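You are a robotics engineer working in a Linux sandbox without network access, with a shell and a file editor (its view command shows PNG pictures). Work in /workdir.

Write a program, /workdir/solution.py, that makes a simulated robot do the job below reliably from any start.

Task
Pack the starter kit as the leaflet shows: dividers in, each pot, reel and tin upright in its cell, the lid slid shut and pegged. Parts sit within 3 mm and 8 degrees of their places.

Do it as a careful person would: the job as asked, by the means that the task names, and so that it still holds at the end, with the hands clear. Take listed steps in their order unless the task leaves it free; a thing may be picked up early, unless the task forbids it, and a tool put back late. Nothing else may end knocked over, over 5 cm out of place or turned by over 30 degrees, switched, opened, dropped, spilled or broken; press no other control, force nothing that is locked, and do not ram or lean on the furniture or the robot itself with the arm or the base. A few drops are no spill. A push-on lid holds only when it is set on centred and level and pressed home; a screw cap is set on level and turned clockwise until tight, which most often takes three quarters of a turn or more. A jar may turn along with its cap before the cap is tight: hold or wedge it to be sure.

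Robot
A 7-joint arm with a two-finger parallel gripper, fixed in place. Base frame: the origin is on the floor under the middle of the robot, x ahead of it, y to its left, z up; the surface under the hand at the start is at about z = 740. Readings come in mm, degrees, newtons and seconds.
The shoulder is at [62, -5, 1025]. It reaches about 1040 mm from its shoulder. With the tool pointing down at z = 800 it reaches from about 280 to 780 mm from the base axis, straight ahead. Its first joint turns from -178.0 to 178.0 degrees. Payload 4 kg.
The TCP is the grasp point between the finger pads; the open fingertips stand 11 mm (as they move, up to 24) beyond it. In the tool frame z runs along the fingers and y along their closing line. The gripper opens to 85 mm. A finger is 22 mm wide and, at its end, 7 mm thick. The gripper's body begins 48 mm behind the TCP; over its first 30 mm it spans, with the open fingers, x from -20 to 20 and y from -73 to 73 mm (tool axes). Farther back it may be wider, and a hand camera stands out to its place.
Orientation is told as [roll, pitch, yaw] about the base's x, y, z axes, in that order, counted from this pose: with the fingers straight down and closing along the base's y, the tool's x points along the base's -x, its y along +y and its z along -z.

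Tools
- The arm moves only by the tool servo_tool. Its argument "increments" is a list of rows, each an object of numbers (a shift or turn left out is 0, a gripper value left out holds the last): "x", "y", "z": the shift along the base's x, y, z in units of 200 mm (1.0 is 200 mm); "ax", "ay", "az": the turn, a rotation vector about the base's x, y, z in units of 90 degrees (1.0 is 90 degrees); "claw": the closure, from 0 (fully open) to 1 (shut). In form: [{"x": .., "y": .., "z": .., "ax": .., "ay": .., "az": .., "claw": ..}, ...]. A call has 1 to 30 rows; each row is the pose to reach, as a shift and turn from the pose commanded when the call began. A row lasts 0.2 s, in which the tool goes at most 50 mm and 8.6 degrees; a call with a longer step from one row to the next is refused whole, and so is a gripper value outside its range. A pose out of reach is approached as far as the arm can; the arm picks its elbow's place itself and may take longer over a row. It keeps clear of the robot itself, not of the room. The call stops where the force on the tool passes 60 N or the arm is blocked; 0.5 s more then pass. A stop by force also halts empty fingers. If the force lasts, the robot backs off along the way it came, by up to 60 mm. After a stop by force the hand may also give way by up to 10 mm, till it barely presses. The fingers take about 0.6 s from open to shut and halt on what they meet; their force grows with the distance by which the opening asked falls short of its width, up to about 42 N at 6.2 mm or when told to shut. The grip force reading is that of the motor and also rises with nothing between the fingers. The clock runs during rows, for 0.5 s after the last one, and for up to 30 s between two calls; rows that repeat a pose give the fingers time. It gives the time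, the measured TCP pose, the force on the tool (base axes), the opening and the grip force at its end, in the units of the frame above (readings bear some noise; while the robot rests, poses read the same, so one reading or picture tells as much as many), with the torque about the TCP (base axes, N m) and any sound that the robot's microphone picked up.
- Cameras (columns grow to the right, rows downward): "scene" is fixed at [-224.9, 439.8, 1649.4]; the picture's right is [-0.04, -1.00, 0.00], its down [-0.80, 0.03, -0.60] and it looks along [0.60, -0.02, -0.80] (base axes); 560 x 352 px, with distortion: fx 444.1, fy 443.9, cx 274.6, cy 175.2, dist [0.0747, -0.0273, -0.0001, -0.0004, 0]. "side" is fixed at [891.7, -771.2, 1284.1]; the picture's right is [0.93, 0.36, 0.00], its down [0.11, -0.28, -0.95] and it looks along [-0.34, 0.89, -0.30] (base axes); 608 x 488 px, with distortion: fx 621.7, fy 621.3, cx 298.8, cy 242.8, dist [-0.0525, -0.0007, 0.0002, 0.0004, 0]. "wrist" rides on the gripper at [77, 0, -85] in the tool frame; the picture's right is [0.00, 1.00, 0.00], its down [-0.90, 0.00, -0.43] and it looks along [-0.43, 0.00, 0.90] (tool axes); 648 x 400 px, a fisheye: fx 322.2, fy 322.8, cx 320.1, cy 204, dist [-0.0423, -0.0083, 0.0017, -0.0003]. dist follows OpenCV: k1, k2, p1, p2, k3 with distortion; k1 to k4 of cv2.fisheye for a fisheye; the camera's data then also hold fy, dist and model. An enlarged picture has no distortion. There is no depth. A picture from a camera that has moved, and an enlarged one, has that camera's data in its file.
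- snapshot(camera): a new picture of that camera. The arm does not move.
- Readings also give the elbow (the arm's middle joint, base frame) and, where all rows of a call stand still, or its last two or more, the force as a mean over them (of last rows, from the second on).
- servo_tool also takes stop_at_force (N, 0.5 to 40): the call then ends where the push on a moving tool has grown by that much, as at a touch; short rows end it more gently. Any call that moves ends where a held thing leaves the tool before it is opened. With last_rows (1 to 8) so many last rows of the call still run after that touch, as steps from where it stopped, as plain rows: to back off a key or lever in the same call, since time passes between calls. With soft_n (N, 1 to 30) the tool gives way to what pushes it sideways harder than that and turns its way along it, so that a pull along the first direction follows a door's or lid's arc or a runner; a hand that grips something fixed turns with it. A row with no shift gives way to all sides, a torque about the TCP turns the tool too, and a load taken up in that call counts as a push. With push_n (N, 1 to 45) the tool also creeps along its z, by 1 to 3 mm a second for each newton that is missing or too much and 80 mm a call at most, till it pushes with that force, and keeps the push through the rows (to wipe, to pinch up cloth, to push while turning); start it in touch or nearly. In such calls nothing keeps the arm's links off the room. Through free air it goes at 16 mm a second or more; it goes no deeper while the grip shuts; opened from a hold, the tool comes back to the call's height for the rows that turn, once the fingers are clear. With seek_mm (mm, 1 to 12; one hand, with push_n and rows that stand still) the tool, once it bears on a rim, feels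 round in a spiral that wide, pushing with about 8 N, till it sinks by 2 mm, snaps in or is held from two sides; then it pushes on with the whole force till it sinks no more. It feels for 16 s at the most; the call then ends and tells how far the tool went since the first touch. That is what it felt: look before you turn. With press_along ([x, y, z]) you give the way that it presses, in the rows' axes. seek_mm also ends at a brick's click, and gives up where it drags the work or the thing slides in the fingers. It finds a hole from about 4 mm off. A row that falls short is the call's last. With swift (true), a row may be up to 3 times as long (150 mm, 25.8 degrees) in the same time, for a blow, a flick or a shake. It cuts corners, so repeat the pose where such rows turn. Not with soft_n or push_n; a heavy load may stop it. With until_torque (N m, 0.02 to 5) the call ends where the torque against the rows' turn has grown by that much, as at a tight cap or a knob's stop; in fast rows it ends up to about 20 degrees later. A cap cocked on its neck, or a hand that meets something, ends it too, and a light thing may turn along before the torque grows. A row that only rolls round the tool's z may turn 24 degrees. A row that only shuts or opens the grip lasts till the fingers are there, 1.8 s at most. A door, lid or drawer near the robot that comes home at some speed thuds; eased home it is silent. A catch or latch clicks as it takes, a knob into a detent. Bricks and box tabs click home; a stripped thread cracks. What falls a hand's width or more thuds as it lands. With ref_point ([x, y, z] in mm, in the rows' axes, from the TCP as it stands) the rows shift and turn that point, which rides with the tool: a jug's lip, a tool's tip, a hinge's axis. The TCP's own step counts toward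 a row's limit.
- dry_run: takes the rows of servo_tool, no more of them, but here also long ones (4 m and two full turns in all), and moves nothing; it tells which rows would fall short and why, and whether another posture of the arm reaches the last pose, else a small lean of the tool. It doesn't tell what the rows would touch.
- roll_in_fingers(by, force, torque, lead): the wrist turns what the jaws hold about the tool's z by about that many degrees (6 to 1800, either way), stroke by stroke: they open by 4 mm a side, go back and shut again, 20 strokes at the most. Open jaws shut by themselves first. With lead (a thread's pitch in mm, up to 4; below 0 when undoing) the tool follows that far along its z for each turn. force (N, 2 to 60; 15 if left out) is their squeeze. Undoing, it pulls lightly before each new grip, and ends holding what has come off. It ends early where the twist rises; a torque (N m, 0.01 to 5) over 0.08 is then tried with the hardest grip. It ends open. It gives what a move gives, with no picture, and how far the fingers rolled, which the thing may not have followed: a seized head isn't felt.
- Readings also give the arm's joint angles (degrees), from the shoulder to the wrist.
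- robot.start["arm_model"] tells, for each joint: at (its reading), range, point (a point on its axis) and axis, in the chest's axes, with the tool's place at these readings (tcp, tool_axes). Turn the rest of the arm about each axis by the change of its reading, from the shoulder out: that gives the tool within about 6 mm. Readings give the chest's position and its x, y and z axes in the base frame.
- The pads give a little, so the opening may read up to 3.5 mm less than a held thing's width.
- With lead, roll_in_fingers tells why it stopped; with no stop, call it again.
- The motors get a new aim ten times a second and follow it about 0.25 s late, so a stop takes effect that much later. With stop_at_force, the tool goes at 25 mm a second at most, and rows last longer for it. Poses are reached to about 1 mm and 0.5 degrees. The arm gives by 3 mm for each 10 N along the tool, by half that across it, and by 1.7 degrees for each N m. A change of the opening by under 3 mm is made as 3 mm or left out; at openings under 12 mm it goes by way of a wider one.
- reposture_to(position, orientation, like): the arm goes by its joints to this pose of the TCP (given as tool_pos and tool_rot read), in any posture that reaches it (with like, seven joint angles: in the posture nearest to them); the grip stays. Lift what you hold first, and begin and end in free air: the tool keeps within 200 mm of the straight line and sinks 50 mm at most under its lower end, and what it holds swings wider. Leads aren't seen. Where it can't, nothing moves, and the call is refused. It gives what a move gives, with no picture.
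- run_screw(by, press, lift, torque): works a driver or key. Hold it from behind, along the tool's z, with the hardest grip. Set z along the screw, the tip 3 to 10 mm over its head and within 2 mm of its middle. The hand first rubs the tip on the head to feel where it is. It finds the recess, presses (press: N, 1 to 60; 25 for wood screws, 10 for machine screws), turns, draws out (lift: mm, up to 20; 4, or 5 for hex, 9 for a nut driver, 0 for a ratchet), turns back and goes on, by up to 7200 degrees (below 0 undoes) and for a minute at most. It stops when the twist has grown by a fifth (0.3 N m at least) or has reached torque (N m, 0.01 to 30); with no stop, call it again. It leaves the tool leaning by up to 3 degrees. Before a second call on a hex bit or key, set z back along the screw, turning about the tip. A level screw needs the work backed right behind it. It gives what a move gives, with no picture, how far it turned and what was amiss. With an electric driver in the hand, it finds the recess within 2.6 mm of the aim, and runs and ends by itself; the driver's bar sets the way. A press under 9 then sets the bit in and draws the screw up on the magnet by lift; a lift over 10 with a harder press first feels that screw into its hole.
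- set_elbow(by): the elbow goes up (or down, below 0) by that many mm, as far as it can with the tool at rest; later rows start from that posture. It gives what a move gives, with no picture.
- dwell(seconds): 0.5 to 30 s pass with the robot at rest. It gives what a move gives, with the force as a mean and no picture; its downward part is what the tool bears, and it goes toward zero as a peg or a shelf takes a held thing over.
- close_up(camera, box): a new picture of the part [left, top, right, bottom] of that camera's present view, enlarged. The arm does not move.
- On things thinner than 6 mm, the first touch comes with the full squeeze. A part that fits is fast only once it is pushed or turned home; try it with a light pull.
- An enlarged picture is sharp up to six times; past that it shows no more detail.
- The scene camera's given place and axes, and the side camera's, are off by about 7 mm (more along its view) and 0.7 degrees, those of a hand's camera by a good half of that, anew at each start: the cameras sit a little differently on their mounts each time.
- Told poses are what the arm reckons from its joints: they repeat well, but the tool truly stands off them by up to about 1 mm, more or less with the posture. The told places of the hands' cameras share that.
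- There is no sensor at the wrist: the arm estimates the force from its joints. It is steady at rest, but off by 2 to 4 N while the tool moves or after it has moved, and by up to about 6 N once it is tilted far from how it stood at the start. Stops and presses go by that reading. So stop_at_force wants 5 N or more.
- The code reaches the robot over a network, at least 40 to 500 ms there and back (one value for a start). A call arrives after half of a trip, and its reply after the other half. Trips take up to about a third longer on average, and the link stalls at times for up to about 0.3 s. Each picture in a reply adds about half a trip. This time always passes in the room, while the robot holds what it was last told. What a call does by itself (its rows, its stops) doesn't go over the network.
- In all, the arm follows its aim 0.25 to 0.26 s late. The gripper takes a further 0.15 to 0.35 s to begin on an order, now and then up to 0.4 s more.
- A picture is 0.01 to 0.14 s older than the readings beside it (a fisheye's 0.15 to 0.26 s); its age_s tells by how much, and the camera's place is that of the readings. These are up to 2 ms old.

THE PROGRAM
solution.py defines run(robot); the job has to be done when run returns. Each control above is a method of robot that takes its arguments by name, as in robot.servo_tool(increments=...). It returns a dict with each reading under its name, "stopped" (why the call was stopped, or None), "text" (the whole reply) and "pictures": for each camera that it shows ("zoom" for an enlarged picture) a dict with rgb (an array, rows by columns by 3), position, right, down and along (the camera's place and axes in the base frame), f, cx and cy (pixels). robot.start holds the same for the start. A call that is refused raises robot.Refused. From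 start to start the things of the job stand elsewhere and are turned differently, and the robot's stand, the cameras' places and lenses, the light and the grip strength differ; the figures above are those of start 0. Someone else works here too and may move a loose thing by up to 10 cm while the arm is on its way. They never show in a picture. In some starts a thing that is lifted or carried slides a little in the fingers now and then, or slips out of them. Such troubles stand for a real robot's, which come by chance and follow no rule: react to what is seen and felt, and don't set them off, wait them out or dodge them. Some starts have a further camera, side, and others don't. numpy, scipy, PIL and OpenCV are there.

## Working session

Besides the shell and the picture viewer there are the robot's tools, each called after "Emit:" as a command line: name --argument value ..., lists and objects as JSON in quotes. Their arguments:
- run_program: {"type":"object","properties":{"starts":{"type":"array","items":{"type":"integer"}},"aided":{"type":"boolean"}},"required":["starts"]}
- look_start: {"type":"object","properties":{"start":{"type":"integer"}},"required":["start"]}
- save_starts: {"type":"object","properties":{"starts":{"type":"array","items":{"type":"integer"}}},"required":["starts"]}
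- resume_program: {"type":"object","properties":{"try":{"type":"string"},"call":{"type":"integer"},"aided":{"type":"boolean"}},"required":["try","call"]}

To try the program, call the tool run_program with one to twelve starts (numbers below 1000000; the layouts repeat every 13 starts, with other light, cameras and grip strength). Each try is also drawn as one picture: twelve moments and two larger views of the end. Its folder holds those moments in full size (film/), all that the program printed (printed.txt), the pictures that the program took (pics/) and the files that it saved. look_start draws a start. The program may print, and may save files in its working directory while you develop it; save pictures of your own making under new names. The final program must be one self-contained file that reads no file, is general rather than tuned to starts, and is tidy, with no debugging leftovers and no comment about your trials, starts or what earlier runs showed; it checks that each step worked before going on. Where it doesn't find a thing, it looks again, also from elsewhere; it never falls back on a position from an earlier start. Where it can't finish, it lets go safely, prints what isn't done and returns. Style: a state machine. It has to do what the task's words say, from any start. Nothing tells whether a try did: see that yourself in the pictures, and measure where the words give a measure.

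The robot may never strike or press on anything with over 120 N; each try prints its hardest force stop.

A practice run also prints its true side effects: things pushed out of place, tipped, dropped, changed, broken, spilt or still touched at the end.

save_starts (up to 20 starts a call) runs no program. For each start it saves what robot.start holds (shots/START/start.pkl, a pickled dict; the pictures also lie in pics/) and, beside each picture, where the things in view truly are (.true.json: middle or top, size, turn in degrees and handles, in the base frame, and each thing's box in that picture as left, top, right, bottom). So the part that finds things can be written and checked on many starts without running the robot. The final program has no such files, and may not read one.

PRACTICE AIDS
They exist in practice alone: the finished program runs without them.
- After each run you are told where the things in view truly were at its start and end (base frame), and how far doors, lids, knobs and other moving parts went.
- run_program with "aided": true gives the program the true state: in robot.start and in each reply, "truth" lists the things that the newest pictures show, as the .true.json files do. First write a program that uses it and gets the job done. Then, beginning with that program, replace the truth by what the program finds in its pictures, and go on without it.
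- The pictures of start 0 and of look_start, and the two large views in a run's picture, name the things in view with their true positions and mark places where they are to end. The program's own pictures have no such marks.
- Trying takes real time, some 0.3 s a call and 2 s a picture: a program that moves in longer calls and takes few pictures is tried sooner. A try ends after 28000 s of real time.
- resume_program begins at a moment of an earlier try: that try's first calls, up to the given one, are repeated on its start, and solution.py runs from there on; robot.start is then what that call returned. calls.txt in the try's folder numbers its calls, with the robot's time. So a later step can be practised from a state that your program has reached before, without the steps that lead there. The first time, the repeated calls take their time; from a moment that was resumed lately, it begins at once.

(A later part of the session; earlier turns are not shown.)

```bash
cd /workdir && cat build.sh && wc -l src/* dev/*.py && cat src/a_head.py src/b_geom.py src/c_arm.py
```

```text
#!/bin/bash
# usage: build.sh [driver]  (no driver: the final program)
cd /workdir
if [ -z "$1" ]; then cat src/*.py | grep -v '  #D$' > solution.py; else cat src/*.py dev/spy.py dev/helpers.py dev/$1.py > solution.py; fi
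python -m py_compile solution.py && wc -l solution.py
    13 src/a_head.py
    94 src/b_geom.py
   144 src/c_arm.py
   326 src/d_view.py
   168 src/e_shapes.py
    86 src/f_scene.py
   252 src/g_find.py
   167 src/g_hunt.py
   173 src/h_hand.py
   655 src/i_job.py
    58 dev/base.py
    12 dev/collect.py
    27 dev/drive.py
    47 dev/drop.py
    17 dev/e1.py
    38 dev/e2.py
    29 dev/e3.py
    44 dev/e4.py
    47 dev/e5.py
    35 dev/e6.py
    16 dev/e7.py
     6 dev/ed.py
    29 dev/g1.py
    12 dev/g2.py
    22 dev/g3.py
    43 dev/helpers.py
    11 dev/lay.py
    64 dev/lib.py
     9 dev/load.py
    49 dev/mock.py
    25 dev/spy.py
    15 dev/t1.py
    18 dev/t10.py
    22 dev/t11.py
    29 dev/t12.py
    13 dev/t13.py
    24 dev/t14.py
     8 dev/t15.py
     9 dev/t16.py
    12 dev/t17.py
    11 dev/t18.py
    15 dev/t19.py
    23 dev/t2.py
    31 dev/t20.py
    23 dev/t21.py
    12 dev/t22.py
    13 dev/t23.py
    16 dev/t3.py
    13 dev/t4.py
     9 dev/t5.py
    14 dev/t6.py
    20 dev/t7.py
    12 dev/t8.py
    10 dev/t9.py
    54 dev/vis0.py
  3144 total
"""Packs the starter kit: dividers, pots, reels and tin, sliding lid and locking peg.

The job runs as a state machine (class Job). Everything is found with the hand camera,
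by fitting edge models of the parts to its pictures. Lengths are in mm, angles in degrees.
"""
import itertools

import cv2
import numpy as np
from scipy.ndimage import gaussian_filter1d, maximum_filter
from scipy.optimize import least_squares, linear_sum_assignment
from scipy.spatial.transform import Rotation


# ---------------------------------------------------------------- geometry

X, Y, Z = np.eye(3)
FINGERS_DOWN = np.diag([-1.0, 1.0, -1.0])


class Trouble(Exception):
    """A step did not work as planned; the state machine looks again and tries anew."""


def turn(vector):
    """Rotation matrix of a rotation vector in degrees."""
    return cv2.Rodrigues(np.radians(np.asarray(vector, float)))[0]


def turn_vector(matrix):
    return Rotation.from_matrix(matrix).as_rotvec(degrees=True)


def wrap(angle, period=360.0):
    return (angle + period / 2) % period - period / 2


def unit(v):
    return v / np.maximum(np.linalg.norm(v, axis=-1, keepdims=True), 1e-12)


def heading(v):
    return float(np.degrees(np.arctan2(v[1], v[0])))


def direction(angle):
    return np.array([np.cos(np.radians(angle)), np.sin(np.radians(angle)), 0.0])


def angle_between(a, b):
    return float(np.degrees(np.arccos(np.clip(unit(a) @ unit(b), -1, 1))))


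def swing(a, b):
    """The smallest rotation that takes direction a to direction b."""
    return turn(unit(np.cross(a, b)) * angle_between(a, b))


class Pose:
    """A place p and axes R. pose @ pose chains frames, pose(points) maps points out of the frame."""

    def __init__(self, p=(0, 0, 0), R=np.eye(3)):
        self.p, self.R = np.array(p, float), np.array(R, float)

    def __matmul__(self, other):
        return Pose(self(other.p), self.R @ other.R)

    def __call__(self, points):
        return np.asarray(points, float) @ self.R.T + self.p

    def inv(self):
        return Pose(-self.R.T @ self.p, self.R.T)

    def shifted(self, by):
        return Pose(self.p + by, self.R)

    def raised(self, by):
        return self.shifted(by * Z)

    def at_height(self, z):
        return self.raised(z - self.p[2])

    def nudged(self, six):
        """Shifted and turned along its own axes."""
        return self @ Pose(six[:3], turn(six[3:6]))

    @property
    def yaw(self):
        return heading(self.R[:, 0])


def level(p, yaw=0.0):
    return Pose(p, turn(yaw * Z))


def hand_axes(yaw, tilt=0.0):
    """Fingers down, turned by yaw, then tilted about their closing line (above 0 lifts the camera)."""
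    return turn(yaw * Z) @ turn(tilt * Y) @ FINGERS_DOWN



def spins(step):
    return [level((0, 0, 0), yaw) for yaw in range(0, 360, step)]


ENDS = spins(180)
RIM_POINTS = np.array([direction(angle) for angle in range(0, 360, 30)])

# ---------------------------------------------------------------- the arm

UPPER_ARM, FOREARM, WRIST_TO_TCP = 421.0, 314.0, 310.0
FULL_OPENING = 85.0


def tip_length(opening):
    """How far the fingertips stand beyond the TCP."""
    return float(np.sqrt(57.2 ** 2 - (opening / 2 - 5.5) ** 2) - 32.7)


class Arm:
    """Moves the arm by servo_tool and keeps its last readings."""

    def __init__(self, robot):
        self.robot = robot
        model = robot.start["arm_model"]
        self.shoulder = np.array(robot.start["chest position"]) + [*model["point"][0][:2], 0.0]
        self.read(robot.start)
        self.aim = self.pose

    def read(self, reply):
        axes = Rotation.from_euler("xyz", reply["tool_rot"], degrees=True).as_matrix()
        self.pose = Pose(reply["tool_pos"], axes @ FINGERS_DOWN)
        self.joints = np.array(reply["joint angles"])
        self.width = reply["width"]
        self.force = np.array(reply["force"])
        self.stopped = reply["stopped"]

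    def azimuth(self, p):
        return heading(p - self.shoulder)

    def radius(self, p):
        return float(np.hypot(*(p - self.shoulder)[:2]))

    def around(self, radius, azimuth, z):
        return np.array([*(self.shoulder + radius * direction(azimuth))[:2], z])

    def posture(self, pose):
        """Shoulder-to-wrist distance, wrist bend and last joint's angle, with the elbow up."""
        along = pose.R[:, 2]
        span = pose.p - WRIST_TO_TCP * along - self.shoulder
        reach = np.linalg.norm(span)
        cosine = (UPPER_ARM ** 2 + reach ** 2 - FOREARM ** 2) / (2 * UPPER_ARM * reach)
        lift = np.degrees(np.arccos(np.clip(cosine, -1, 1)))
        elbow = UPPER_ARM * turn(lift * unit(np.cross(span, Z))) @ unit(span)
        hinge = unit(np.cross(along, span - elbow))
        spin = np.degrees(np.arctan2(np.cross(pose.R[:, 1], hinge) @ along, pose.R[:, 1] @ hinge))
        return reach, angle_between(span - elbow, along), spin

    def reaches(self, pose):
        reach, bend, spin = self.posture(pose)
        return 270 < reach < 722 and 15 < bend < 110 and abs(spin) < 158

    def strain(self, pose):
        """0 for an easy pose, about 1.5 at the edge of what the arm reaches."""
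        reach, bend, spin = self.posture(pose)
        return max(0, (340 - reach) / 45, (reach - 700) / 15, (40 - bend) / 14, (bend - 95) / 10, (abs(spin) - 128) / 20)

    def route(self, start, goal, polar=False):
        """The way from start to goal as a function of 0..1; the last joint keeps off its stop."""
        leans = [turn_vector(swing(-Z, pose.R[:, 2])) for pose in (start, goal)]
        yaws = [heading((turn(-lean) @ pose.R @ FINGERS_DOWN)[:, 0])
                for lean, pose in zip(leans, (start, goal))]
        sweep = wrap(self.azimuth(goal.p) - self.azimuth(start.p))
        expected = self.posture(goal)[2] - self.posture(start)[2] + sweep
        twist = wrap(yaws[1] - yaws[0])
        if abs(twist) > 20:
            twist = expected + wrap(twist - expected)

        def pose_at(s):
            p = start.p + s * (goal.p - start.p)
            if polar:
                p = self.around((1 - s) * self.radius(start.p) + s * self.radius(goal.p),
                                self.azimuth(start.p) + s * sweep, p[2])
            return Pose(p, turn((1 - s) * leans[0] + s * leans[1]) @ hand_axes(yaws[0] + s * twist))
        return pose_at

    def steps(self, start, goal, step, polar=False):
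        """Poses from start to goal, at most step apart, eased in and out on longer ways."""
        pose_at = self.route(start, goal, polar)
        probes = [pose_at(s) for s in np.linspace(0, 1, 9)]
        rows = 8 * max(max(np.linalg.norm(b.p - a.p) / step,
                           np.linalg.norm(turn_vector(b.R @ a.R.T)) / min(7.5, step))
                       for a, b in zip(probes, probes[1:]))
        weights = np.ones(int(rows) + 1)
        if step > 10 and rows > 1:
            weights = np.r_[0.4, weights, 0.4]
        return [pose_at(s) for s in np.cumsum(weights) / weights.sum()]

    def follow(self, poses, opening=None, **options):
        """Runs through the poses. True if it was not stopped."""
        for chunk in np.array_split(np.arange(len(poses)), (len(poses) + 29) // 30):
            rows = []
            for index in chunk:
                shift = (poses[index].p - self.aim.p) / 200
                twist = turn_vector(poses[index].R @ self.aim.R.T) / 90
                rows.append(dict(zip(("x", "y", "z", "ax", "ay", "az"), map(float, [*shift, *twist]))))
                if opening is not None:
                    rows[-1]["claw"] = float(np.clip(1 - opening / FULL_OPENING, 0, 1))
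            self.read(self.robot.servo_tool(increments=rows, **options))
            if self.stopped:
                self.aim = self.pose
                return False
            self.aim = poses[chunk[-1]]
        return True

    def line(self, *goals, step=30.0, **options):
        """Goes through the goals in straight lines. True if it was not stopped."""
        poses = [self.aim]
        for goal in goals:
            poses += self.steps(poses[-1], goal, step)
        return self.follow(poses[1:], **options)

    def settle(self):
        """In free air the arm stands close to its aim: keeps the remembered aim from drifting."""
        miss = self.pose.p - self.aim.p
        twist = turn_vector(self.pose.R @ self.aim.R.T)
        share = 1.0 if np.linalg.norm(miss) > 2.5 or np.linalg.norm(twist) > 1.5 else 0.25
        self.aim = Pose(self.aim.p + share * miss, turn(share * twist) @ self.aim.R)

    def open_to(self, opening):
        self.follow([self.aim], opening=opening)

    def raise_elbow(self):
        self.read(self.robot.set_elbow(by=300))

    def unwind(self):
        """Turns the hand on the spot till the last joint is mid-range."""
        twists = np.linspace(0, self.joints[6], 2 + int(abs(self.joints[6]) / 7.5))
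        self.follow([self.aim @ level((0, 0, 0), twist) for twist in twists[1:]])

    def straighten(self):
        """High in free air: takes the twist out of the upper arm."""
        if abs(self.joints[2]) > 25:
            angles = Rotation.from_matrix(self.aim.R @ FINGERS_DOWN).as_euler("xyz", degrees=True)
            plain = [self.azimuth(self.aim.p), 10, 0, 90, 0, 60, 0]
            try:
                self.read(self.robot.reposture_to(position=self.aim.p.tolist(), orientation=angles.tolist(), like=plain))
                self.aim = self.pose
            except self.robot.Refused:
                print('reposture refused', self.joints)  #D
                self.raise_elbow()
```

```bash
cd /workdir && cat src/h_hand.py
```

```text
# ---------------------------------------------------------------- moving, looking and gripping

CRUISE = 865.0
WIDE = (124, 0, 524, 300)
NEAR = (144, 0, 504, 300)


class Hand:
    """The arm with its camera, in the scene: moves that keep clear, looks and grips."""

    def __init__(self, robot, scene):
        self.robot, self.scene, self.arm = robot, scene, Arm(robot)
        self.mount = np.zeros(6)
        self.table_colour = None
        self.held = self.held_width = self.grip = self.taken_at = None

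    def picture(self, window=NEAR):
        reply = self.robot.close_up(camera="wrist", box=list(window))
        view = View(reply["pictures"]["zoom"], self.arm.pose, self.arm.width)
        view.correct(self.mount)
        if self.table_colour is not None:
            view.balance(self.table_colour)
        return view

    def balls(self, opening):
        balls = hand_balls(opening)
        return balls if self.held is None else np.vstack([balls, bulk_balls(self.held.shape.bulk, self.grip)])

    def rank(self, options, opening, but=(), want=8.0, least=1.0):
        """Takes options of (cost, hand poses, anything more), adds costs for tight room and awkward reach,
        and sorts them. Those that can't be taken are left out."""
        options = [option for option in options if all(self.arm.reaches(pose) for pose in option[1])]
        if not options:
            return []
        poses = [pose for option in options for pose in option[1]]
        gaps = clearance(poses, hand_balls(opening), self.scene.obstacles([self.held, *but]))
        present = self.arm.posture(self.arm.aim)[2]
        ranked = [(cost + max(0, want - gap) + max(map(self.arm.strain, poses))
                   + abs(self.arm.posture(poses[0])[2] - present) / 300, poses, *more)
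                  for (cost, poses, *more), gap in zip(options, gaps.reshape(len(options), -1).min(1))
                  if gap >= least]
        return sorted(ranked, key=lambda option: option[0])

    def choose(self, what, options, opening, **rules):
        ranked = self.rank(options, opening, **rules)
        if not ranked:
            raise Trouble(f"no room or reach to {what}")
        return ranked[0][1:]

    def lifted(self, pose, height):
        """The pose at this height or above, drawn in as far as the arm's reach asks."""
        pose = pose.at_height(max(height, pose.p[2]))
        while self.arm.posture(pose)[0] > 724 and self.arm.radius(pose.p) > 300:
            pose = pose.shifted(-4 * direction(self.arm.azimuth(pose.p)))
        return pose

    def travel(self, goal, opening=None, height=CRUISE):
        """Goes up, round and down to the goal on the lowest way that keeps clear of all known things."""
        arm = self.arm
        balls = self.balls(max(arm.width, opening or 0))
        bodies = self.scene.obstacles([self.held])
        step = 40 if self.held is None else 24
        ways = []
        for rise, radius in itertools.product((0, 30, 80, 160), (None, 560, 460)):
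            first, last = self.lifted(arm.aim, height + rise), self.lifted(goal, height + rise)
            stops = [first, last]
            if radius:
                stops[1:1] = [pose.shifted(min(0, radius - arm.radius(pose.p)) * direction(arm.azimuth(pose.p)))
                              for pose in (first, last)]
            across = [pose for a, b in zip(stops, stops[1:]) for pose in arm.steps(a, b, step, polar=True)]
            gaps = clearance(across, balls, bodies)
            gap = min(gaps.min(), 12) - 5 * any(arm.strain(pose) > 2.4 for pose in across)
            ways.append((gap, first, across))
            if gap >= min(12, gaps[0] - 1, gaps[-1] - 1) > 5:
                ways = ways[-1:]
                break
        gap, first, across = max(ways, key=lambda way: way[0])
        if gap < 2:
            raise Trouble("no free way")
        if opening is not None and np.linalg.norm(first.p - arm.aim.p) > 3:
            self.go(first)
        self.must(arm.follow(arm.steps(arm.aim, first, 0.65 * step) + across + arm.steps(across[-1], goal, 0.65 * step), opening))
        if goal.p[2] > 1050:
            arm.straighten()
        elif abs(arm.joints[2]) > 25:
            arm.raise_elbow()
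        if np.linalg.norm(arm.pose.p - goal.p) > 6 or np.linalg.norm(turn_vector(arm.pose.R @ goal.R.T)) > 4:
            print('short', arm.pose.p - goal.p, turn_vector(arm.pose.R @ goal.R.T), arm.joints, arm.posture(goal))  #D
            arm.aim = arm.pose
            raise Trouble("the arm fell short of its goal")
        arm.settle()

    def must(self, arrived):
        self.check_hold()
        if not arrived:
            raise Trouble(f"stopped on the way: {self.arm.stopped}")

    def check_hold(self):
        if self.held is not None and (self.arm.width < self.held_width - 2.5
                                      or "left the tool" in (self.arm.stopped or "")):
            part, self.held = self.held, None
            part.pose, part.lost_at = None, (self.arm.pose @ self.grip)(part.shape.centre)
            raise Trouble(f"the {part.name} slipped out of the fingers")

    def go(self, *goals, step=20.0):
        self.must(self.arm.line(*goals, step=step))

    def feel(self, *goals, force=8.0, step=5.0):
        """Goes through the goals slowly. True if it met something on the way."""
        arrived = self.arm.line(*goals, step=step, stop_at_force=force)
        self.check_hold()
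        return not arrived

    def look_at(self, point, distance, opening=None, yaws=range(0, 360, 30)):
        """Takes a picture of the point from as straight above it as the arm can."""
        sight = CAMERA(distance * unit(np.array([0, -0.17, 1])))
        options = [(abs(tilt - 10) / 5, [Pose(point - hand_axes(yaw, tilt) @ sight, hand_axes(yaw, tilt))])
                   for yaw in yaws for tilt in range(-20, 70, 10)]
        (pose,), = self.choose("look", options, opening or self.arm.width, want=25, least=12)
        self.travel(pose, opening)
        return self.picture()

    def take(self, part, grasp, width, grip=None):
        """From above the grasp: goes down to it and grips the part. grip is the part's pose in the hand."""
        if self.feel(grasp, force=10, step=8):
            raise Trouble(f"met something on the way down to the {part.name}")
        opening = self.arm.width
        self.arm.open_to(0)
        print('take', part.name, self.arm.width, (grasp.inv() @ self.arm.pose).p)  #D
        if not width - 3.5 < self.arm.width < width + 2:
            self.arm.open_to(opening)
            raise Trouble(f"the fingers did not close on the {part.name}")
        grip = grip or self.arm.pose.inv() @ part.pose
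        self.held, self.held_width, self.taken_at = part, self.arm.width, grasp
        self.grip = grip.shifted(-grip(part.shape.centre)[1] * Y)

    def measure_grip(self, play):
        """Finds in a picture how the held part sits in the fingers, in case it has slid."""
        pose, share = locate(self.held.shape, self.arm.pose @ self.grip, [self.picture()], play)
        d = self.grip.inv() @ self.arm.pose.inv() @ pose; print(' in hand', '%.2f' % share, d.p.round(2).tolist(), turn_vector(d.R).round(2).tolist())  #D
        if share < 0.4:
            raise Trouble(f"the {self.held.name} has shifted in the fingers")
        self.grip = self.arm.pose.inv() @ pose

    def withdraw(self):
        self.go(self.lifted(self.arm.aim.raised(40), CRUISE + 60 * (self.held is None)))

    def holding_at(self, pose):
        """The pose of the hand that brings the held part to this pose."""
        return pose @ self.grip.inv()

    def release(self, play):
        part, self.held = self.held, None
        part.pose = self.arm.pose @ self.grip
        self.arm.open_to(self.arm.width + play)

    def set_down(self, pose, play):
        """Carries the held part till the hand is at the pose or the part stands, lets go and rises."""
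        self.travel(self.lifted(pose, pose.p[2] + 20))
        self.feel(pose, force=7)
        self.release(play)
        self.go(self.lifted(self.arm.aim, self.arm.aim.p[2] + 35), step=12)

    def press(self, pose, force, start=10.0):
        """Presses down with shut fingers, from start above the pose. Returns how far above it they stay."""
        self.travel(pose.raised(start), opening=0, height=pose.p[2] + 45)
        self.feel(pose.raised(-force / 3 - 3), force=force, step=2)
        height = self.arm.pose.p[2] - pose.p[2]
        print('press', height, self.arm.force, self.arm.stopped)  #D
        self.go(pose.raised(45))
        return height
```

```bash
cd /workdir && cat src/i_job.py
```

```text
# ---------------------------------------------------------------- the job

def pinch(point, yaw, tilt, width, depth, offset=0.0):
    """The hand's pose with its pads on the point, depth behind their tips and offset from their middle."""
    return Pose(point, hand_axes(yaw, tilt)) @ Pose((offset, 0, depth - tip_length(width)))


def stages(start, move, count):
    return [start.nudged(share * np.array(move)) for share in np.linspace(0, 1, count)]


LID_WAY = bulk_balls(Lid.bulk, level((230, 0, Box.LEDGE)))
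KNOB_GRIP = pinch((0, 0, 6), 0, 0, 14, 0)
PATIENCE = 7


class Job:
    """The state machine. Each state is a method that does one step, checks it and returns the next state."""

    def __init__(self, robot):
        self.robot, self.scene = robot, Scene()
        self.hand = Hand(robot, self.scene)
        self.arm = self.hand.arm
        camera = robot.start["pictures"]["scene"]
        self.middle = camera["position"] + camera["along"] * (TABLE - camera["position"][2]) / camera["along"][2]
        self.facing = self.arm.azimuth(self.middle)
        self.part = None
        self.box_placed = False
        self.troubles = []

    def run(self, state):
        while state is not None:
            print('==', state.__name__, self.part and self.part.name); checkpoint(self, state)  #D
            try:
                state = state()
            except (Trouble, self.robot.Refused) as trouble:
                print(f"Trouble: {trouble}.")
                self.troubles.append(self.part)
                state = self.recover if self.troubles.count(self.part) <= PATIENCE else self.give_up

    # ---- beginning, trouble and end

    def begin(self):
        self.arm.unwind()
        self.overlook(self.arm.azimuth(self.arm.pose.p))
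        return self.survey

    def recover(self):
        """Gets the hand empty and clear; then everything is looked at anew."""
        if self.hand.held is not None:
            return self.put_back
        if self.part is not None:
            self.part.in_doubt = True
        self.hand.withdraw()
        return self.survey

    def put_back(self):
        hand, part = self.hand, self.part
        hand.withdraw()
        hand.set_down(hand.taken_at, 12)
        part.in_doubt = True
        return self.survey

    def give_up(self):
        """Lowers what is held till it stands on something, lets go and rises."""
        try:
            if self.hand.held is not None:
                self.arm.line(self.arm.aim.at_height(TABLE + 25), step=5, stop_at_force=6)
                self.hand.release(8)
            self.hand.withdraw()
        except (Trouble, self.robot.Refused) as trouble:
            print(f"The hand could not be drawn back: {trouble}.")
        print("Not done: " + ", ".join(part.name for part in self.scene.parts if not part.packed) + ".")

    def finish(self):
        self.hand.withdraw()
        print("The kit is packed, shut and pegged.")

    # ---- looking

    def survey(self):
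        survey = Survey(self.scene, self.sweep(), self.middle, self.arm.shoulder)
        if not self.hand.mount.any():
            self.calibrate()
            for view in survey.views:
                view.correct(self.hand.mount)
        survey.find_parts()
        self.box_placed = False
        return self.choose

    def overlook(self, azimuth):
        self.hand.travel(Pose(self.arm.around(465, azimuth, 1100), hand_axes(azimuth - 180, 22)), opening=0, height=1000)

    def sweep(self):
        arm, hand = self.arm, self.hand
        azimuths = self.facing + np.array([-46, -23, 0, 23, 46]) + (0, 7, -7)[len(self.troubles) % 3]
        if arm.azimuth(arm.pose.p) > self.facing:
            azimuths = azimuths[::-1]
        views = []
        for azimuth in azimuths:
            self.overlook(azimuth)
            views.append(hand.picture(WIDE))
        if hand.table_colour is None:
            hand.table_colour = np.median(np.vstack([view.table_colour() for view in views]), 0)
            for view in views:
                view.balance(hand.table_colour)
        return views

    def calibrate(self):
        """Finds how the camera sits on the hand, from the box seen from several sides."""
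        hand, scene = self.hand, self.scene
        views = []
        facing = self.arm.azimuth(scene.box.p) - 180
        for turned, x, y, z in ((0, 0, 0, 190), (-100, 50, 0, 150), (-50, -70, 20, 130),
                                (40, 70, -20, 130), (100, -50, 0, 150), (100, 60, 0, 120)):
            options = [(abs(more) / 5 + back / 10, [Pose(scene.box((x, y, z)) + back * direction(facing),
                                                         hand_axes(facing + turned + more))])
                       for more in (0, -20, 20, -40, 40) for back in (0, 30, 60, 100)]
            (pose,), = hand.choose("look at the box", options, 0, want=25, least=12)
            hand.travel(pose)
            views.append(hand.picture())
        mounts = np.zeros((len(ENDS), 6))
        fits = [fit(Box, scene.box @ end, views, flat(10, 5), reach=14, mount=mount) for end, mount in zip(ENDS, mounts)]
        (pose, _), mount = max(zip(fits, mounts), key=lambda found: found[0][1])
        for view in views:
            view.correct(mount)
        shares = [fit(Box, pose, [view], flat(0), reach=0.5)[1] for view in views]
        print('calib', mount, np.round(shares, 2).tolist(), err(pose, 'kit box'))  #D
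        if min(shares) < 0.4:
            raise Trouble("the box was not where it had been seen")
        hand.mount = mount
        scene.move_box(pose)

    def detour(self, pose):
        """The shift that brings the camera over the inside of the box."""
        eye, inside = self.scene.box.inv()(pose(CAMERA.p)), np.array([100, 35, np.inf])
        return self.scene.box.R @ (eye.clip(-inside, inside) - eye)

    def look_into_box(self, near):
        """Takes a picture from over the inside of the box, near this pose, and measures the box anew."""
        hand = self.hand
        options = hand.rank([(0, [near.shifted(self.detour(near))])], self.arm.width)
        if options:
            hand.travel(options[0][1][0], height=min(CRUISE, near.p[2]))
            view = hand.picture()
        else:
            view = hand.look_at(self.scene.box(self.part.home.p * [0.8, 0.5, 0] + 45 * Z), 190)
        self.measure_box(view)
        return view

    def measure_box(self, view, play=flat(10, 3)):
        held = [] if self.hand.held is None else self.hand.held.shape.solids
        solids = [solid.placed(self.arm.pose @ self.hand.grip) for solid in held]
        pose, share = locate(Box, self.scene.box, [view], play, solids)
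        if self.hand.held: print('held', held_error(self.hand))  #D
        print('box', '%.2f' % share, (self.scene.box.inv() @ pose).p[:2], round(wrap(pose.yaw - self.scene.box.yaw), 2), err(pose, 'kit box'))  #D
        if share < 0.5:
            raise Trouble("the box was not where it had been seen")
        self.scene.move_box(pose)

    def measure(self, part, view, play, shapes=None, solids=()):
        """Finds the part in the view, near where it was last seen."""
        pose, share = max((locate(shape, part.pose, [view], play, solids) for shape in shapes or [part.shape]),
                          key=lambda found: found[1])
        print('measure', part.name, '%.2f' % share, (part.pose.inv() @ pose).p, err(pose, part.name))  #D
        if share < 0.45:
            raise Trouble(f"the {part.name} was not where it had been seen")
        part.pose = pose

    def free_spots(self, near, room):
        """Places on the table with this much room round them, as (cost, place), the best first."""
        spots = np.array([self.arm.around(radius, azimuth, TABLE) for radius in range(380, 680, 25)
                          for azimuth in self.facing + np.arange(-50, 50, 3)])
        gaps = self.scene.room(spots, [self.part])
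        costs = np.linalg.norm(spots - near, axis=1) / 100 + np.maximum(0, 2 * room - gaps) / 15
        return [(costs[index], spots[index]) for index in np.argsort(costs) if gaps[index] > room]

    # ---- the order of the work

    def choose(self):
        self.part = part = next((part for part in self.scene.parts if not part.packed), None)
        if part is None:
            return self.finish
        Spy.me.tag = part.name  #D
        if not self.box_placed and not self.scene.lid.packed:
            return self.make_room
        if isinstance(part.shape, Divider):
            return self.look_into_rack if part.pose is None else self.pick_divider
        if part.pose is None:
            raise Trouble(f"the {part.name} was not found")
        if isinstance(part.shape, Lid):
            return self.inspect
        upright = part.pose.R[2, 2]
        if upright < -0.7:
            return self.lay_down
        if upright < 0.7:
            return self.pick_lying
        return self.pick_pot if isinstance(part.shape, Pot) else self.press_peg

    # ---- dividers

    def look_into_rack(self):
        scene = self.scene
        if scene.rack is None:
            raise Trouble("the rack was not found")
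        view = self.hand.look_at(scene.rack(20 * Z), 240)
        pose, share = locate(Rack, scene.rack, [view], flat(7, 3))
        if share < 0.3:
            raise Trouble("the rack was not where it had been seen")
        scene.rack = pose
        slots = [pose @ slot for slot in Rack.slots]
        for part in sorted(scene.dividers, key=lambda part: (not part.shape.notches, part.in_doubt)):
            if not part.packed:
                poses = [locate(part.shape, slot, [view], np.array([14, 1.5, 0, 0, 0, 1.5]))[0] for slot in slots]
                shares = [brown_share(part.shape, pose, [view]) for pose in poses]
                print('rack', '%.2f' % share, part.name, np.round(shares, 2).tolist())  #D
                if max(shares) > 0.75:
                    part.pose, part.in_doubt = poses[np.argmax(shares)], False
                    slots.pop(np.argmax(shares))
        if self.part.pose is None:
            raise Trouble(f"the {self.part.name} was not found")
        return self.choose

    def pick_divider(self):
        hand, part = self.hand, self.part
        grip = pinch((0 if part.shape.notches else 15, 0, 9.5), 180, 0, 4, 0)
        options = [(0, [(part.pose @ end @ grip).raised(45), part.pose @ end @ grip], end) for end in ENDS]
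        (hover, _), end = hand.choose("take the divider", options, 18, but=[part])
        hand.travel(hover, opening=18)
        self.measure(part, hand.picture(), flat(7, 3))
        part.pose = part.pose @ end
        hand.go((part.pose @ grip).raised(28))
        hand.take(part, part.pose @ grip, 4)
        hand.go(self.arm.aim.raised(20), step=8)
        return self.insert_divider

    def insert_divider(self):
        """One end goes in first and finds its wall; then the divider levels out and slides down its slots."""
        hand, scene, part = self.hand, self.scene, self.part
        half = part.shape.length / 2
        wall = (Box.LEDGE if part.shape.notches else Box.RIM) - Box.FLOOR
        pitch = np.degrees(6.5 / half)

        def at(way, shift, height, lean=0.0, aside=0.0):
            """The hand's pose with the divider's leading corner shifted along its slot, at this height."""
            corner = Pose((half + shift, aside, height), turn(lean * Y)) @ Pose((-half, 0, 0))
            return hand.holding_at(scene.box @ part.home @ way @ corner)

        options = [(0, [at(end, 0, 75), at(end, 0, 0)], end) for end in ENDS]
        (hover, _), end = hand.choose("reach into the box", options, 16, but=scene.dividers, least=-3)
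        self.look_into_box(hover)
        hand.travel(at(end, -4, wall + 9, pitch), height=hover.p[2] - 5)
        if hand.feel(at(end, -4, wall - 4, pitch), force=6, step=3):
            raise Trouble("the divider met the rim of the box")
        hand.go(at(end, 1.0, wall - 4, pitch), at(end, 1.4, wall - 4), step=1.6)
        print(' level', ((scene.box @ part.home @ end).inv() @ self.arm.pose @ hand.grip).p, self.arm.force)  #D
        height = wall - 4
        for aside in (0, 1.2, -1.2, 2.2, -2.2):
            hand.feel(at(end, 0.2, height + 1.5, 0, aside), at(end, 0.2, height - 3, 0, aside),
                      at(end, 0.2, -1.5), force=9, step=3)
            height = (self.arm.pose @ hand.grip).p[2] - TABLE - Box.FLOOR
            print(' down', aside, ((scene.box @ part.home @ end).inv() @ self.arm.pose @ hand.grip).p, self.arm.force)  #D
            if height < 7:
                break
        else:
            raise Trouble("the divider jammed in its slots")
        hand.release(11)
        hand.go(self.arm.aim.raised(45))
        part.pose = scene.box @ part.home @ end
        if height > 1.5 and hand.press(part.pose @ pinch(Divider.HEIGHT * Z, 180, 0, 0, 0), 8) > 3:
            raise Trouble("the divider did not go home")
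        part.packed = True
        print('result', inbox(part))  #D
        return self.choose

    # ---- pots, reels and the tin

    def pot_grips(self, in_box):
        """Ways to hold the pot by its upper end, as (cost, hand pose in the pot's frame), the plainest first."""
        for tilt, offset in itertools.product((0, 10, -10, 20, 30, 40), (0, 4, -4, 7, -7)):
            grip = pinch((self.part.shape.height - 10 + abs(tilt) / 12) * Z, 0, tilt, 38, 4, offset)
            yield abs(tilt) / 8 + abs(offset) / 6, tips_above(grip, 38, Divider.HEIGHT + 1.5 if in_box else 2)

    def cell_options(self, grip):
        """Hand poses that put the pot into its cell, keeping the fingertips above the dividers."""
        home, top = self.scene.box @ self.part.home, TABLE + Box.FLOOR + Divider.HEIGHT + 1.5
        poses = [tips_above(home @ spin @ grip, 38, top) for spin in spins(5)]
        options = [(np.linalg.norm(self.detour(pose)) / 50, [pose]) for pose in poses]
        return self.hand.rank(options, 41, but=[self.part, *self.scene.dividers], want=2.5, least=0.4)

    def pick_pot(self):
        hand, scene, part = self.hand, self.scene, self.part
        in_box = scene.in_box(part.pose.p)
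        opening, want, least = (44, 2.5, 0.0) if in_box else (54, 6, 1.5)
        plans = []
        for cost, grip in self.pot_grips(in_box):
            if all(best > cost + 2 for best, _ in plans):
                options = [(cost, [part.pose @ spin @ grip]) for spin in spins(5 if in_box else 15)]
                for cost, (grasp,) in hand.rank(options, opening, but=[part, *scene.dividers], want=want, least=least)[:1]:
                    cells = self.cell_options(grip)
                    plans.append((cost + (cells[0][0] if cells else 20), grasp))
        if not plans:
            raise Trouble(f"no room or reach to take the {part.name}")
        print('plan', round(min(plans, key=lambda plan: plan[0])[0], 1), 'tilt %.0f' % angle_between(min(plans, key=lambda plan: plan[0])[1].R[:, 2], -Z))  #D
        grip = part.pose.inv() @ min(plans, key=lambda plan: plan[0])[1]
        hand.travel(hand.lifted(part.pose @ grip, (part.pose @ grip).p[2] + 50), opening=opening)
< truncated lines 309-370 >
...least=0)
        hand.travel(grasp.raised(30), opening=44)
        hand.take(part, grasp, 38)
        hand.go(self.arm.aim.shifted(way), step=2)
        hand.release(3.8)
        hand.go(self.arm.aim.raised(30), step=8)
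        return self.check_pot

    def inspect(self):
        """Before the lid goes on, every pot is looked at once more."""
        scene = self.scene
        view = self.hand.look_at(scene.box(45 * Z), 210)
        self.measure_box(view)
        for part in scene.pots:
            self.part, part.packed = part, False
            if self.miss(part, view) > 2.3 and not part.shifts:
                return self.check_pot
            part.packed = True
        self.part = scene.lid
        return self.fetch_lid

    def put_aside(self):
        """Stands the held pot or peg on a free place nearby."""
        hand, part = self.hand, self.part
        options = [(cost, [tips_above(hand.holding_at(Pose(spot) @ spin), self.arm.width, TABLE + 1.5)])
                   for cost, spot in self.free_spots(self.arm.pose.p, 35)[:12] for spin in spins(30)]
        (pose,), = hand.choose(f"put the {part.name} down", options, 54)
        hand.set_down(pose, 14)
        part.pose = level([*part.pose.p[:2], TABLE])
        return self.choose

    # ---- turning a pot or the peg the right way up, in quarter turns

    def lay_down(self):
        hand, part, shape = self.hand, self.part, self.part.shape
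        width = 2 * shape.radius
        self.measure(part, hand.look_at(part.pose(shape.centre), 170, width + 16), flat(10))
        options = [(0, [pinch(part.pose(shape.waist * Z), yaw, 55, width, 3, 2.5)]) for yaw in range(0, 360, 15)]
        (grasp,), = hand.choose(f"take the {part.name}", options, width + 16, but=[part], want=12)
        hand.travel(grasp.raised(30))
        hand.take(part, grasp, width)
        options = []
        for cost, spot in self.free_spots(part.pose.p, 45)[:25]:
            for yaw in range(0, 360, 20):
                hand_pose = Pose(R=hand_axes(yaw, -35))
                hand_pose = hand_pose.shifted(spot + shape.radius * Z - (hand_pose @ hand.grip)(shape.centre))
                options.append((cost, [tips_above(hand_pose, width, TABLE + 1),
                                       pinch(spot + shape.radius * Z, yaw, 50, width, 3)]))
        (pose, _), = hand.choose(f"lay the {part.name} down", options, width + 16, want=12)
        hand.set_down(pose, 10)
        axis = part.pose.R[:, 2]
        lying = level([*part.pose(shape.centre)[:2], TABLE + shape.radius], heading(axis))
        part.pose = lying @ Pose(R=turn(90 * Y)) @ Pose(-shape.centre)
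        return self.choose

    def pick_lying(self):
        hand, part, shape = self.hand, self.part, self.part.shape
        width = 2 * shape.radius
        self.measure(part, hand.look_at(part.pose(shape.centre), 170, width + 16), np.array([0, 14, 14, 20, 0, 0]))
        point, yaw = part.pose(shape.waist * Z), heading(part.pose.R[:, 2])
        options = [(cost, [pinch(point, yaw + 180 * (tilt < 0), tilt, width, 3, offset)])
                   for cost, tilt, offset in ((0, 50, 4.4), (0, -40, -3.7))]
        (grasp,), = hand.choose(f"take the {part.name}", options, width + 16, but=[part])
        hand.travel(grasp.raised(25))
        hand.take(part, grasp, width)
        return self.put_aside if isinstance(shape, Pot) else self.insert_peg

    # ---- the lid

    def slide_options(self, box):
        """The ways to hold the lid's knob in which the hand can slide it into a box at this pose."""
        return [(0, [box @ level((x, 0, Box.LEDGE)) @ end @ KNOB_GRIP for x in (225, 115, 0)], end) for end in ENDS]

    def will_do(self, box, gap):
        """Could a box at this pose be packed and shut, with this much to spare?"""
        scene, gone = self.scene, [Box, *self.scene.parts[:-1]]
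        return (max(self.arm.radius(box(part.home.p)) for part in scene.pots) < 735 - 2 * gap
                and clearance([box], LID_WAY, scene.obstacles(gone))[0] > gap
                and self.hand.rank(self.slide_options(box), 30, but=gone, least=gap))

    def box_moves(self):
        """Ways to drag the box to a better place, as (cost, move, grip on its wall, pots in the way)."""
        scene = self.scene
        loose = [pot for pot in scene.pots if pot.pose is not None and not pot.packed]
        foot = Box.OUTSIDE.points()[Box.OUTSIDE.points()[:, 2] == 0]
        least = min(10, scene.room(scene.box(foot), [Box, *loose]).min() - 2)
        grips = [pinch((along, side * 56.5, 50), yaw, 0, 9, 0)
                 for along in (-6, 45, -60) for side in (1, -1) for yaw in (0, 180)]
        shifts, best = range(-150, 151, 25), np.inf
        for cost, move in sorted((np.hypot(x, y) / 2 + abs(twist), (x, y, 0, 0, 0, twist))
                                 for x in shifts for y in shifts for twist in range(-120, 121, 10)):
            path = stages(scene.box, move, 9)
            if cost > best:
                return
            if self.will_do(path[-1], 25):
                swept = np.vstack([box(foot) for box in path])
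                options = [(abs(grip.p[0]) / 30, [box @ grip for box in path], grip) for grip in grips]
                options = scene.room(swept, [Box, *loose]).min() > least and self.hand.rank(options, 24, but=[Box], least=8)
                if options:
                    in_way = [pot for pot in loose if bodies_of([pot])[0].distance(swept + 3 * Z).min() < 10]
                    best = min(best, cost + 60 * len(in_way))
                    yield cost + 60 * len(in_way), move, options[0][2], in_way

    def make_room(self):
        """Turns and shifts the box by its wall, if it could not be packed and shut as it stands."""
        hand, scene, arm = self.hand, self.scene, self.arm
        scene.reserved = []
        moves = [] if self.will_do(scene.box, 10) else list(self.box_moves())
        if not moves:
            self.box_placed = True
            return self.choose
        _, move, grip, in_way = min(moves, key=lambda move: move[0])
        print('turn box', move, grip.p, [pot.name for pot in in_way])  #D
        if in_way:
            scene.reserved = [Box.OUTSIDE.placed(box) for box in stages(scene.box, move, 9)]
            self.part = in_way[0]
            return self.pick_pot
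        self.measure_box(hand.look_at(scene.box(50 * Z), 230))
        hand.travel((scene.box @ grip).raised(20), opening=22)
        if hand.feel(scene.box @ grip):
            raise Trouble("met something on the way down to the box's wall")
        arm.open_to(0)
        if not 6 < arm.width < 11:
            raise Trouble("the fingers did not close on the box's wall")
        path = stages(scene.box, move, 3 + int(np.hypot(*move[:2]) / 6 + abs(move[5]) / 2))
        hand.must(arm.follow([box @ grip for box in path]))
        scene.move_box(path[-1])
        arm.open_to(20)
        hand.go(arm.aim.raised(30))
        self.measure_box(hand.look_at(scene.box(50 * Z), 230), flat(14, 8))
        return self.choose

    def fetch_lid(self):
        """Brings the lid to where the hand can take it from straight above."""
        hand, scene, part = self.hand, self.scene, self.part
        if self.knob_options():
            return self.pick_lid
        self.measure(part, hand.look_at(part.pose(Lid.centre), 260), flat(10, 4))
        options = []
        for x, yaw, tilt, skew in itertools.product((0, 12, -12), range(0, 360, 90), range(10, 60, 5), (0, 8, -8)):
            width = 50 if yaw % 180 else 14
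            if width == 14 or not x:
                grip = tips_above(pinch((x, 0, 12), yaw, tilt, width, 6), width, 5.5)
                options.append((tilt / 10 + abs(x) / 6 + abs(skew) / 3 + width / 25,
                                [part.pose @ level((0, 0, 0), skew) @ grip], grip, width))
        (grasp,), grip, width = hand.choose("take the lid", options, 70, but=[part], want=6)
        print('fetch', 'tilt %.0f' % angle_between(grasp.R[:, 2], -Z), width, grip.p)  #D
        footprint = Lid.bulk[0].points()[Lid.bulk[0].points()[:, 2] == 0]
        options = []
        for cost, spot in self.free_spots(part.pose.p, 65)[:150]:
            poses = [Pose(spot) @ spin for spin in spins(20)]
            gaps = scene.room(np.array([pose(footprint) for pose in poses]), [part]).min(1)
            options += [(cost + abs(wrap(pose.yaw - part.pose.yaw)) / 90 + max(0, 25 - gap) / 5,
                         [pose @ grip, pose @ end @ KNOB_GRIP])
                        for pose, gap in zip(poses, gaps) for end in ENDS if gap > 10]
        options = sorted(options, key=lambda option: option[0])[:400]
        (pose, _), = hand.choose("lay the lid down", options, width + 16, but=[part], want=6)
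        hand.travel(hand.lifted(grasp, grasp.p[2] + 30), opening=width + 24)
        hand.take(part, grasp, width, grip.inv())
        hand.set_down(pose.raised(-1), 16)
        part.pose = level([*part.pose.p[:2], TABLE], part.pose.yaw)
        return self.pick_lid

    def knob_options(self):
        ends = [end for _, _, end in self.hand.rank(self.slide_options(self.scene.box), 30, but=[Box, self.part])]
        return self.hand.rank([(end.R[0, 0] < 0, [self.part.pose @ end @ KNOB_GRIP], end) for end in ends],
                              30, but=[self.part], want=4)

    def pick_lid(self):
        hand, part = self.hand, self.part
        options = self.knob_options()
        if not options:
            return self.fetch_lid
        grip = options[0][2] @ KNOB_GRIP
        hand.travel(hand.lifted(part.pose @ grip, CRUISE), opening=30)
        self.measure(part, hand.picture(), flat(10, 5))
        hand.go((part.pose @ grip).raised(25))
        hand.take(part, part.pose @ grip, 14)
        return self.slide_lid

    def slide_lid(self):
        """One edge of the nose goes between the walls first and finds its wall; then the lid levels and slides."""
        hand, scene, part = self.hand, self.scene, self.part

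        def at(x, shift=0.0, height=0.0, roll=0.0):
            """The hand's pose with the lid's left edge shifted towards its wall, this high over the ledge."""
            left = Pose((x, Lid.HALF_WIDTH + shift, Box.LEDGE + height), turn(-roll * X))
            return hand.holding_at(scene.box @ left @ Pose(-Lid.HALF_WIDTH * Y))

        def out():
            return scene.box.inv()((self.arm.pose @ hand.grip).p)[0]

        def rep(tag): q = scene.box.inv() @ self.arm.pose @ hand.grip; print('  ', tag, q.p, turn_vector(q.R), scene.box.R.T @ self.arm.force)  #D
        self.look_into_box(at(150, 0, 45))
        start = 104 - Lid.NOSE
        hand.travel(at(start, -3, 40), height=CRUISE - 20)
        for height in (0, 0.8, -0.8):
            hand.go(at(start, -3, 40), at(start, -3, 24, 6))
            hand.measure_grip(np.array([4, 0.3, 4, 0.3, 8, 0.3]))
            hand.go(at(start, -3, 19, 6))
            if hand.feel(at(start, -3, 5, 6), force=6, step=3):
                raise Trouble("the lid met the rim of the box")
            hand.go(at(start, 1.2, 5, 6), at(start, 1.5, 5), at(start, 0.2, 3), at(start, 0, height - 0.3), step=1.6)
            hand.feel(at(start - 25, 0, height), force=8, step=3)
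            rep('entered')  #D
            if out() < start - 21:
                break
            hand.go(at(start + 3, 0, height), at(start + 3, 0, 20), step=3)
        else:
            raise Trouble("the lid did not enter its grooves")
        hand.feel(at(110, 0, 0.3), at(part.home.p[0] - 3, 0, 0.3), force=12, step=5)
        rep('shut')  #D
        hand.release(14)
        hand.go(self.arm.aim.raised(30))
        return self.check_lid

    def check_lid(self):
        hand, scene, part = self.hand, self.scene, self.part
        out = np.clip(scene.box.inv()(part.pose.p)[0], 0, 230)
        view = hand.look_at(scene.box((50 + out / 4, 0, 56)), 190 + out / 3)
        self.measure_box(view)
        part.pose = scene.box @ level((out, 0, Box.LEDGE))
        self.measure(part, view, np.array([12, 0.5, 0, 0, 0, 0]), solids=scene.walls())
        print('result', inbox(part), 'seen', scene.box.inv()(part.pose.p))  #D
        if scene.box.inv()(part.pose.p)[0] > part.home.p[0] + 0.8:
            return self.push_lid
        part.packed, part.in_doubt = True, False
        return self.choose

    def push_lid(self):
        """Takes the lid that is in its grooves by the knob and slides it on."""
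        hand, scene, part = self.hand, self.scene, self.part
        part.shifts += 1
        if part.shifts > PATIENCE:
            raise Trouble("the lid would not shut")
        options = [(0, [pose @ end @ KNOB_GRIP for pose in (part.pose, scene.box @ part.home)]) for end in ENDS]
        (grasp, shut), = hand.choose("slide the lid on", options, 30, but=[part])
        hand.travel(grasp.raised(25), opening=30)
        hand.take(part, grasp, 14)
        hand.feel(shut.shifted(-4 * scene.box.R[:, 0]), force=12 + 3 * part.shifts, step=5)
        hand.release(14)
        hand.go(self.arm.aim.raised(30))
        return self.check_lid

    # ---- the peg

    def insert_peg(self):
        hand, scene, part = self.hand, self.scene, self.part
        options = [(0, [hand.holding_at(scene.box @ part.home.raised(9) @ spin)], spin) for spin in spins(10)]
        _, spin = hand.choose("put the peg in", options, 26, but=[scene.lid], want=6, least=0.5)

        def at(height):
            """The hand's pose with the peg's tip this high over the lid."""
            return hand.holding_at(scene.box @ part.home.raised(18 + height) @ spin)

        self.measure_box(hand.look_at(scene.box((70, 0, 56)), 190))
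        hand.travel(at(12))
        def rep(tag): q = scene.box.inv() @ self.arm.pose @ hand.grip; print('  ', tag, q.p, 'tilt %.1f' % angle_between(q.R[:, 2], Z), scene.box.R.T @ self.arm.force, Spy.me.state['moment'], self.arm.stopped)  #D
        if hand.feel(at(-8.5), force=6, step=2):
            rep('met')  #D
            self.arm.follow([self.arm.aim] * 2, push_n=9, seek_mm=4, press_along=[0, 0, -1])
            self.arm.aim = self.arm.pose
            print(Spy.me.last['text'])  #D
            hand.check_hold()
        rep('in')  #D
        if self.arm.pose.p[2] > at(-5.5).p[2]:
            raise Trouble("the peg did not find its hole")
        hand.release(10)
        hand.go(self.arm.aim.raised(35), step=10)
        part.pose = scene.box @ part.home
        return self.press_peg

    def press_peg(self):
        hand, scene, part = self.hand, self.scene, self.part
        top = (scene.box @ part.home)(Peg.height * Z)
        options = [(0, [pinch(top, yaw, 0, 0, 0)]) for yaw in range(0, 360, 30)]
        (pose,), = hand.choose("press the peg home", options, 0, but=[part])
        if not -2 < hand.press(pose, 15, 20) < 3:
            raise Trouble("the peg is not home")
        part.packed = True
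        return self.choose


def run(robot):
    job = Job(robot)
    job.run(job.begin)
```

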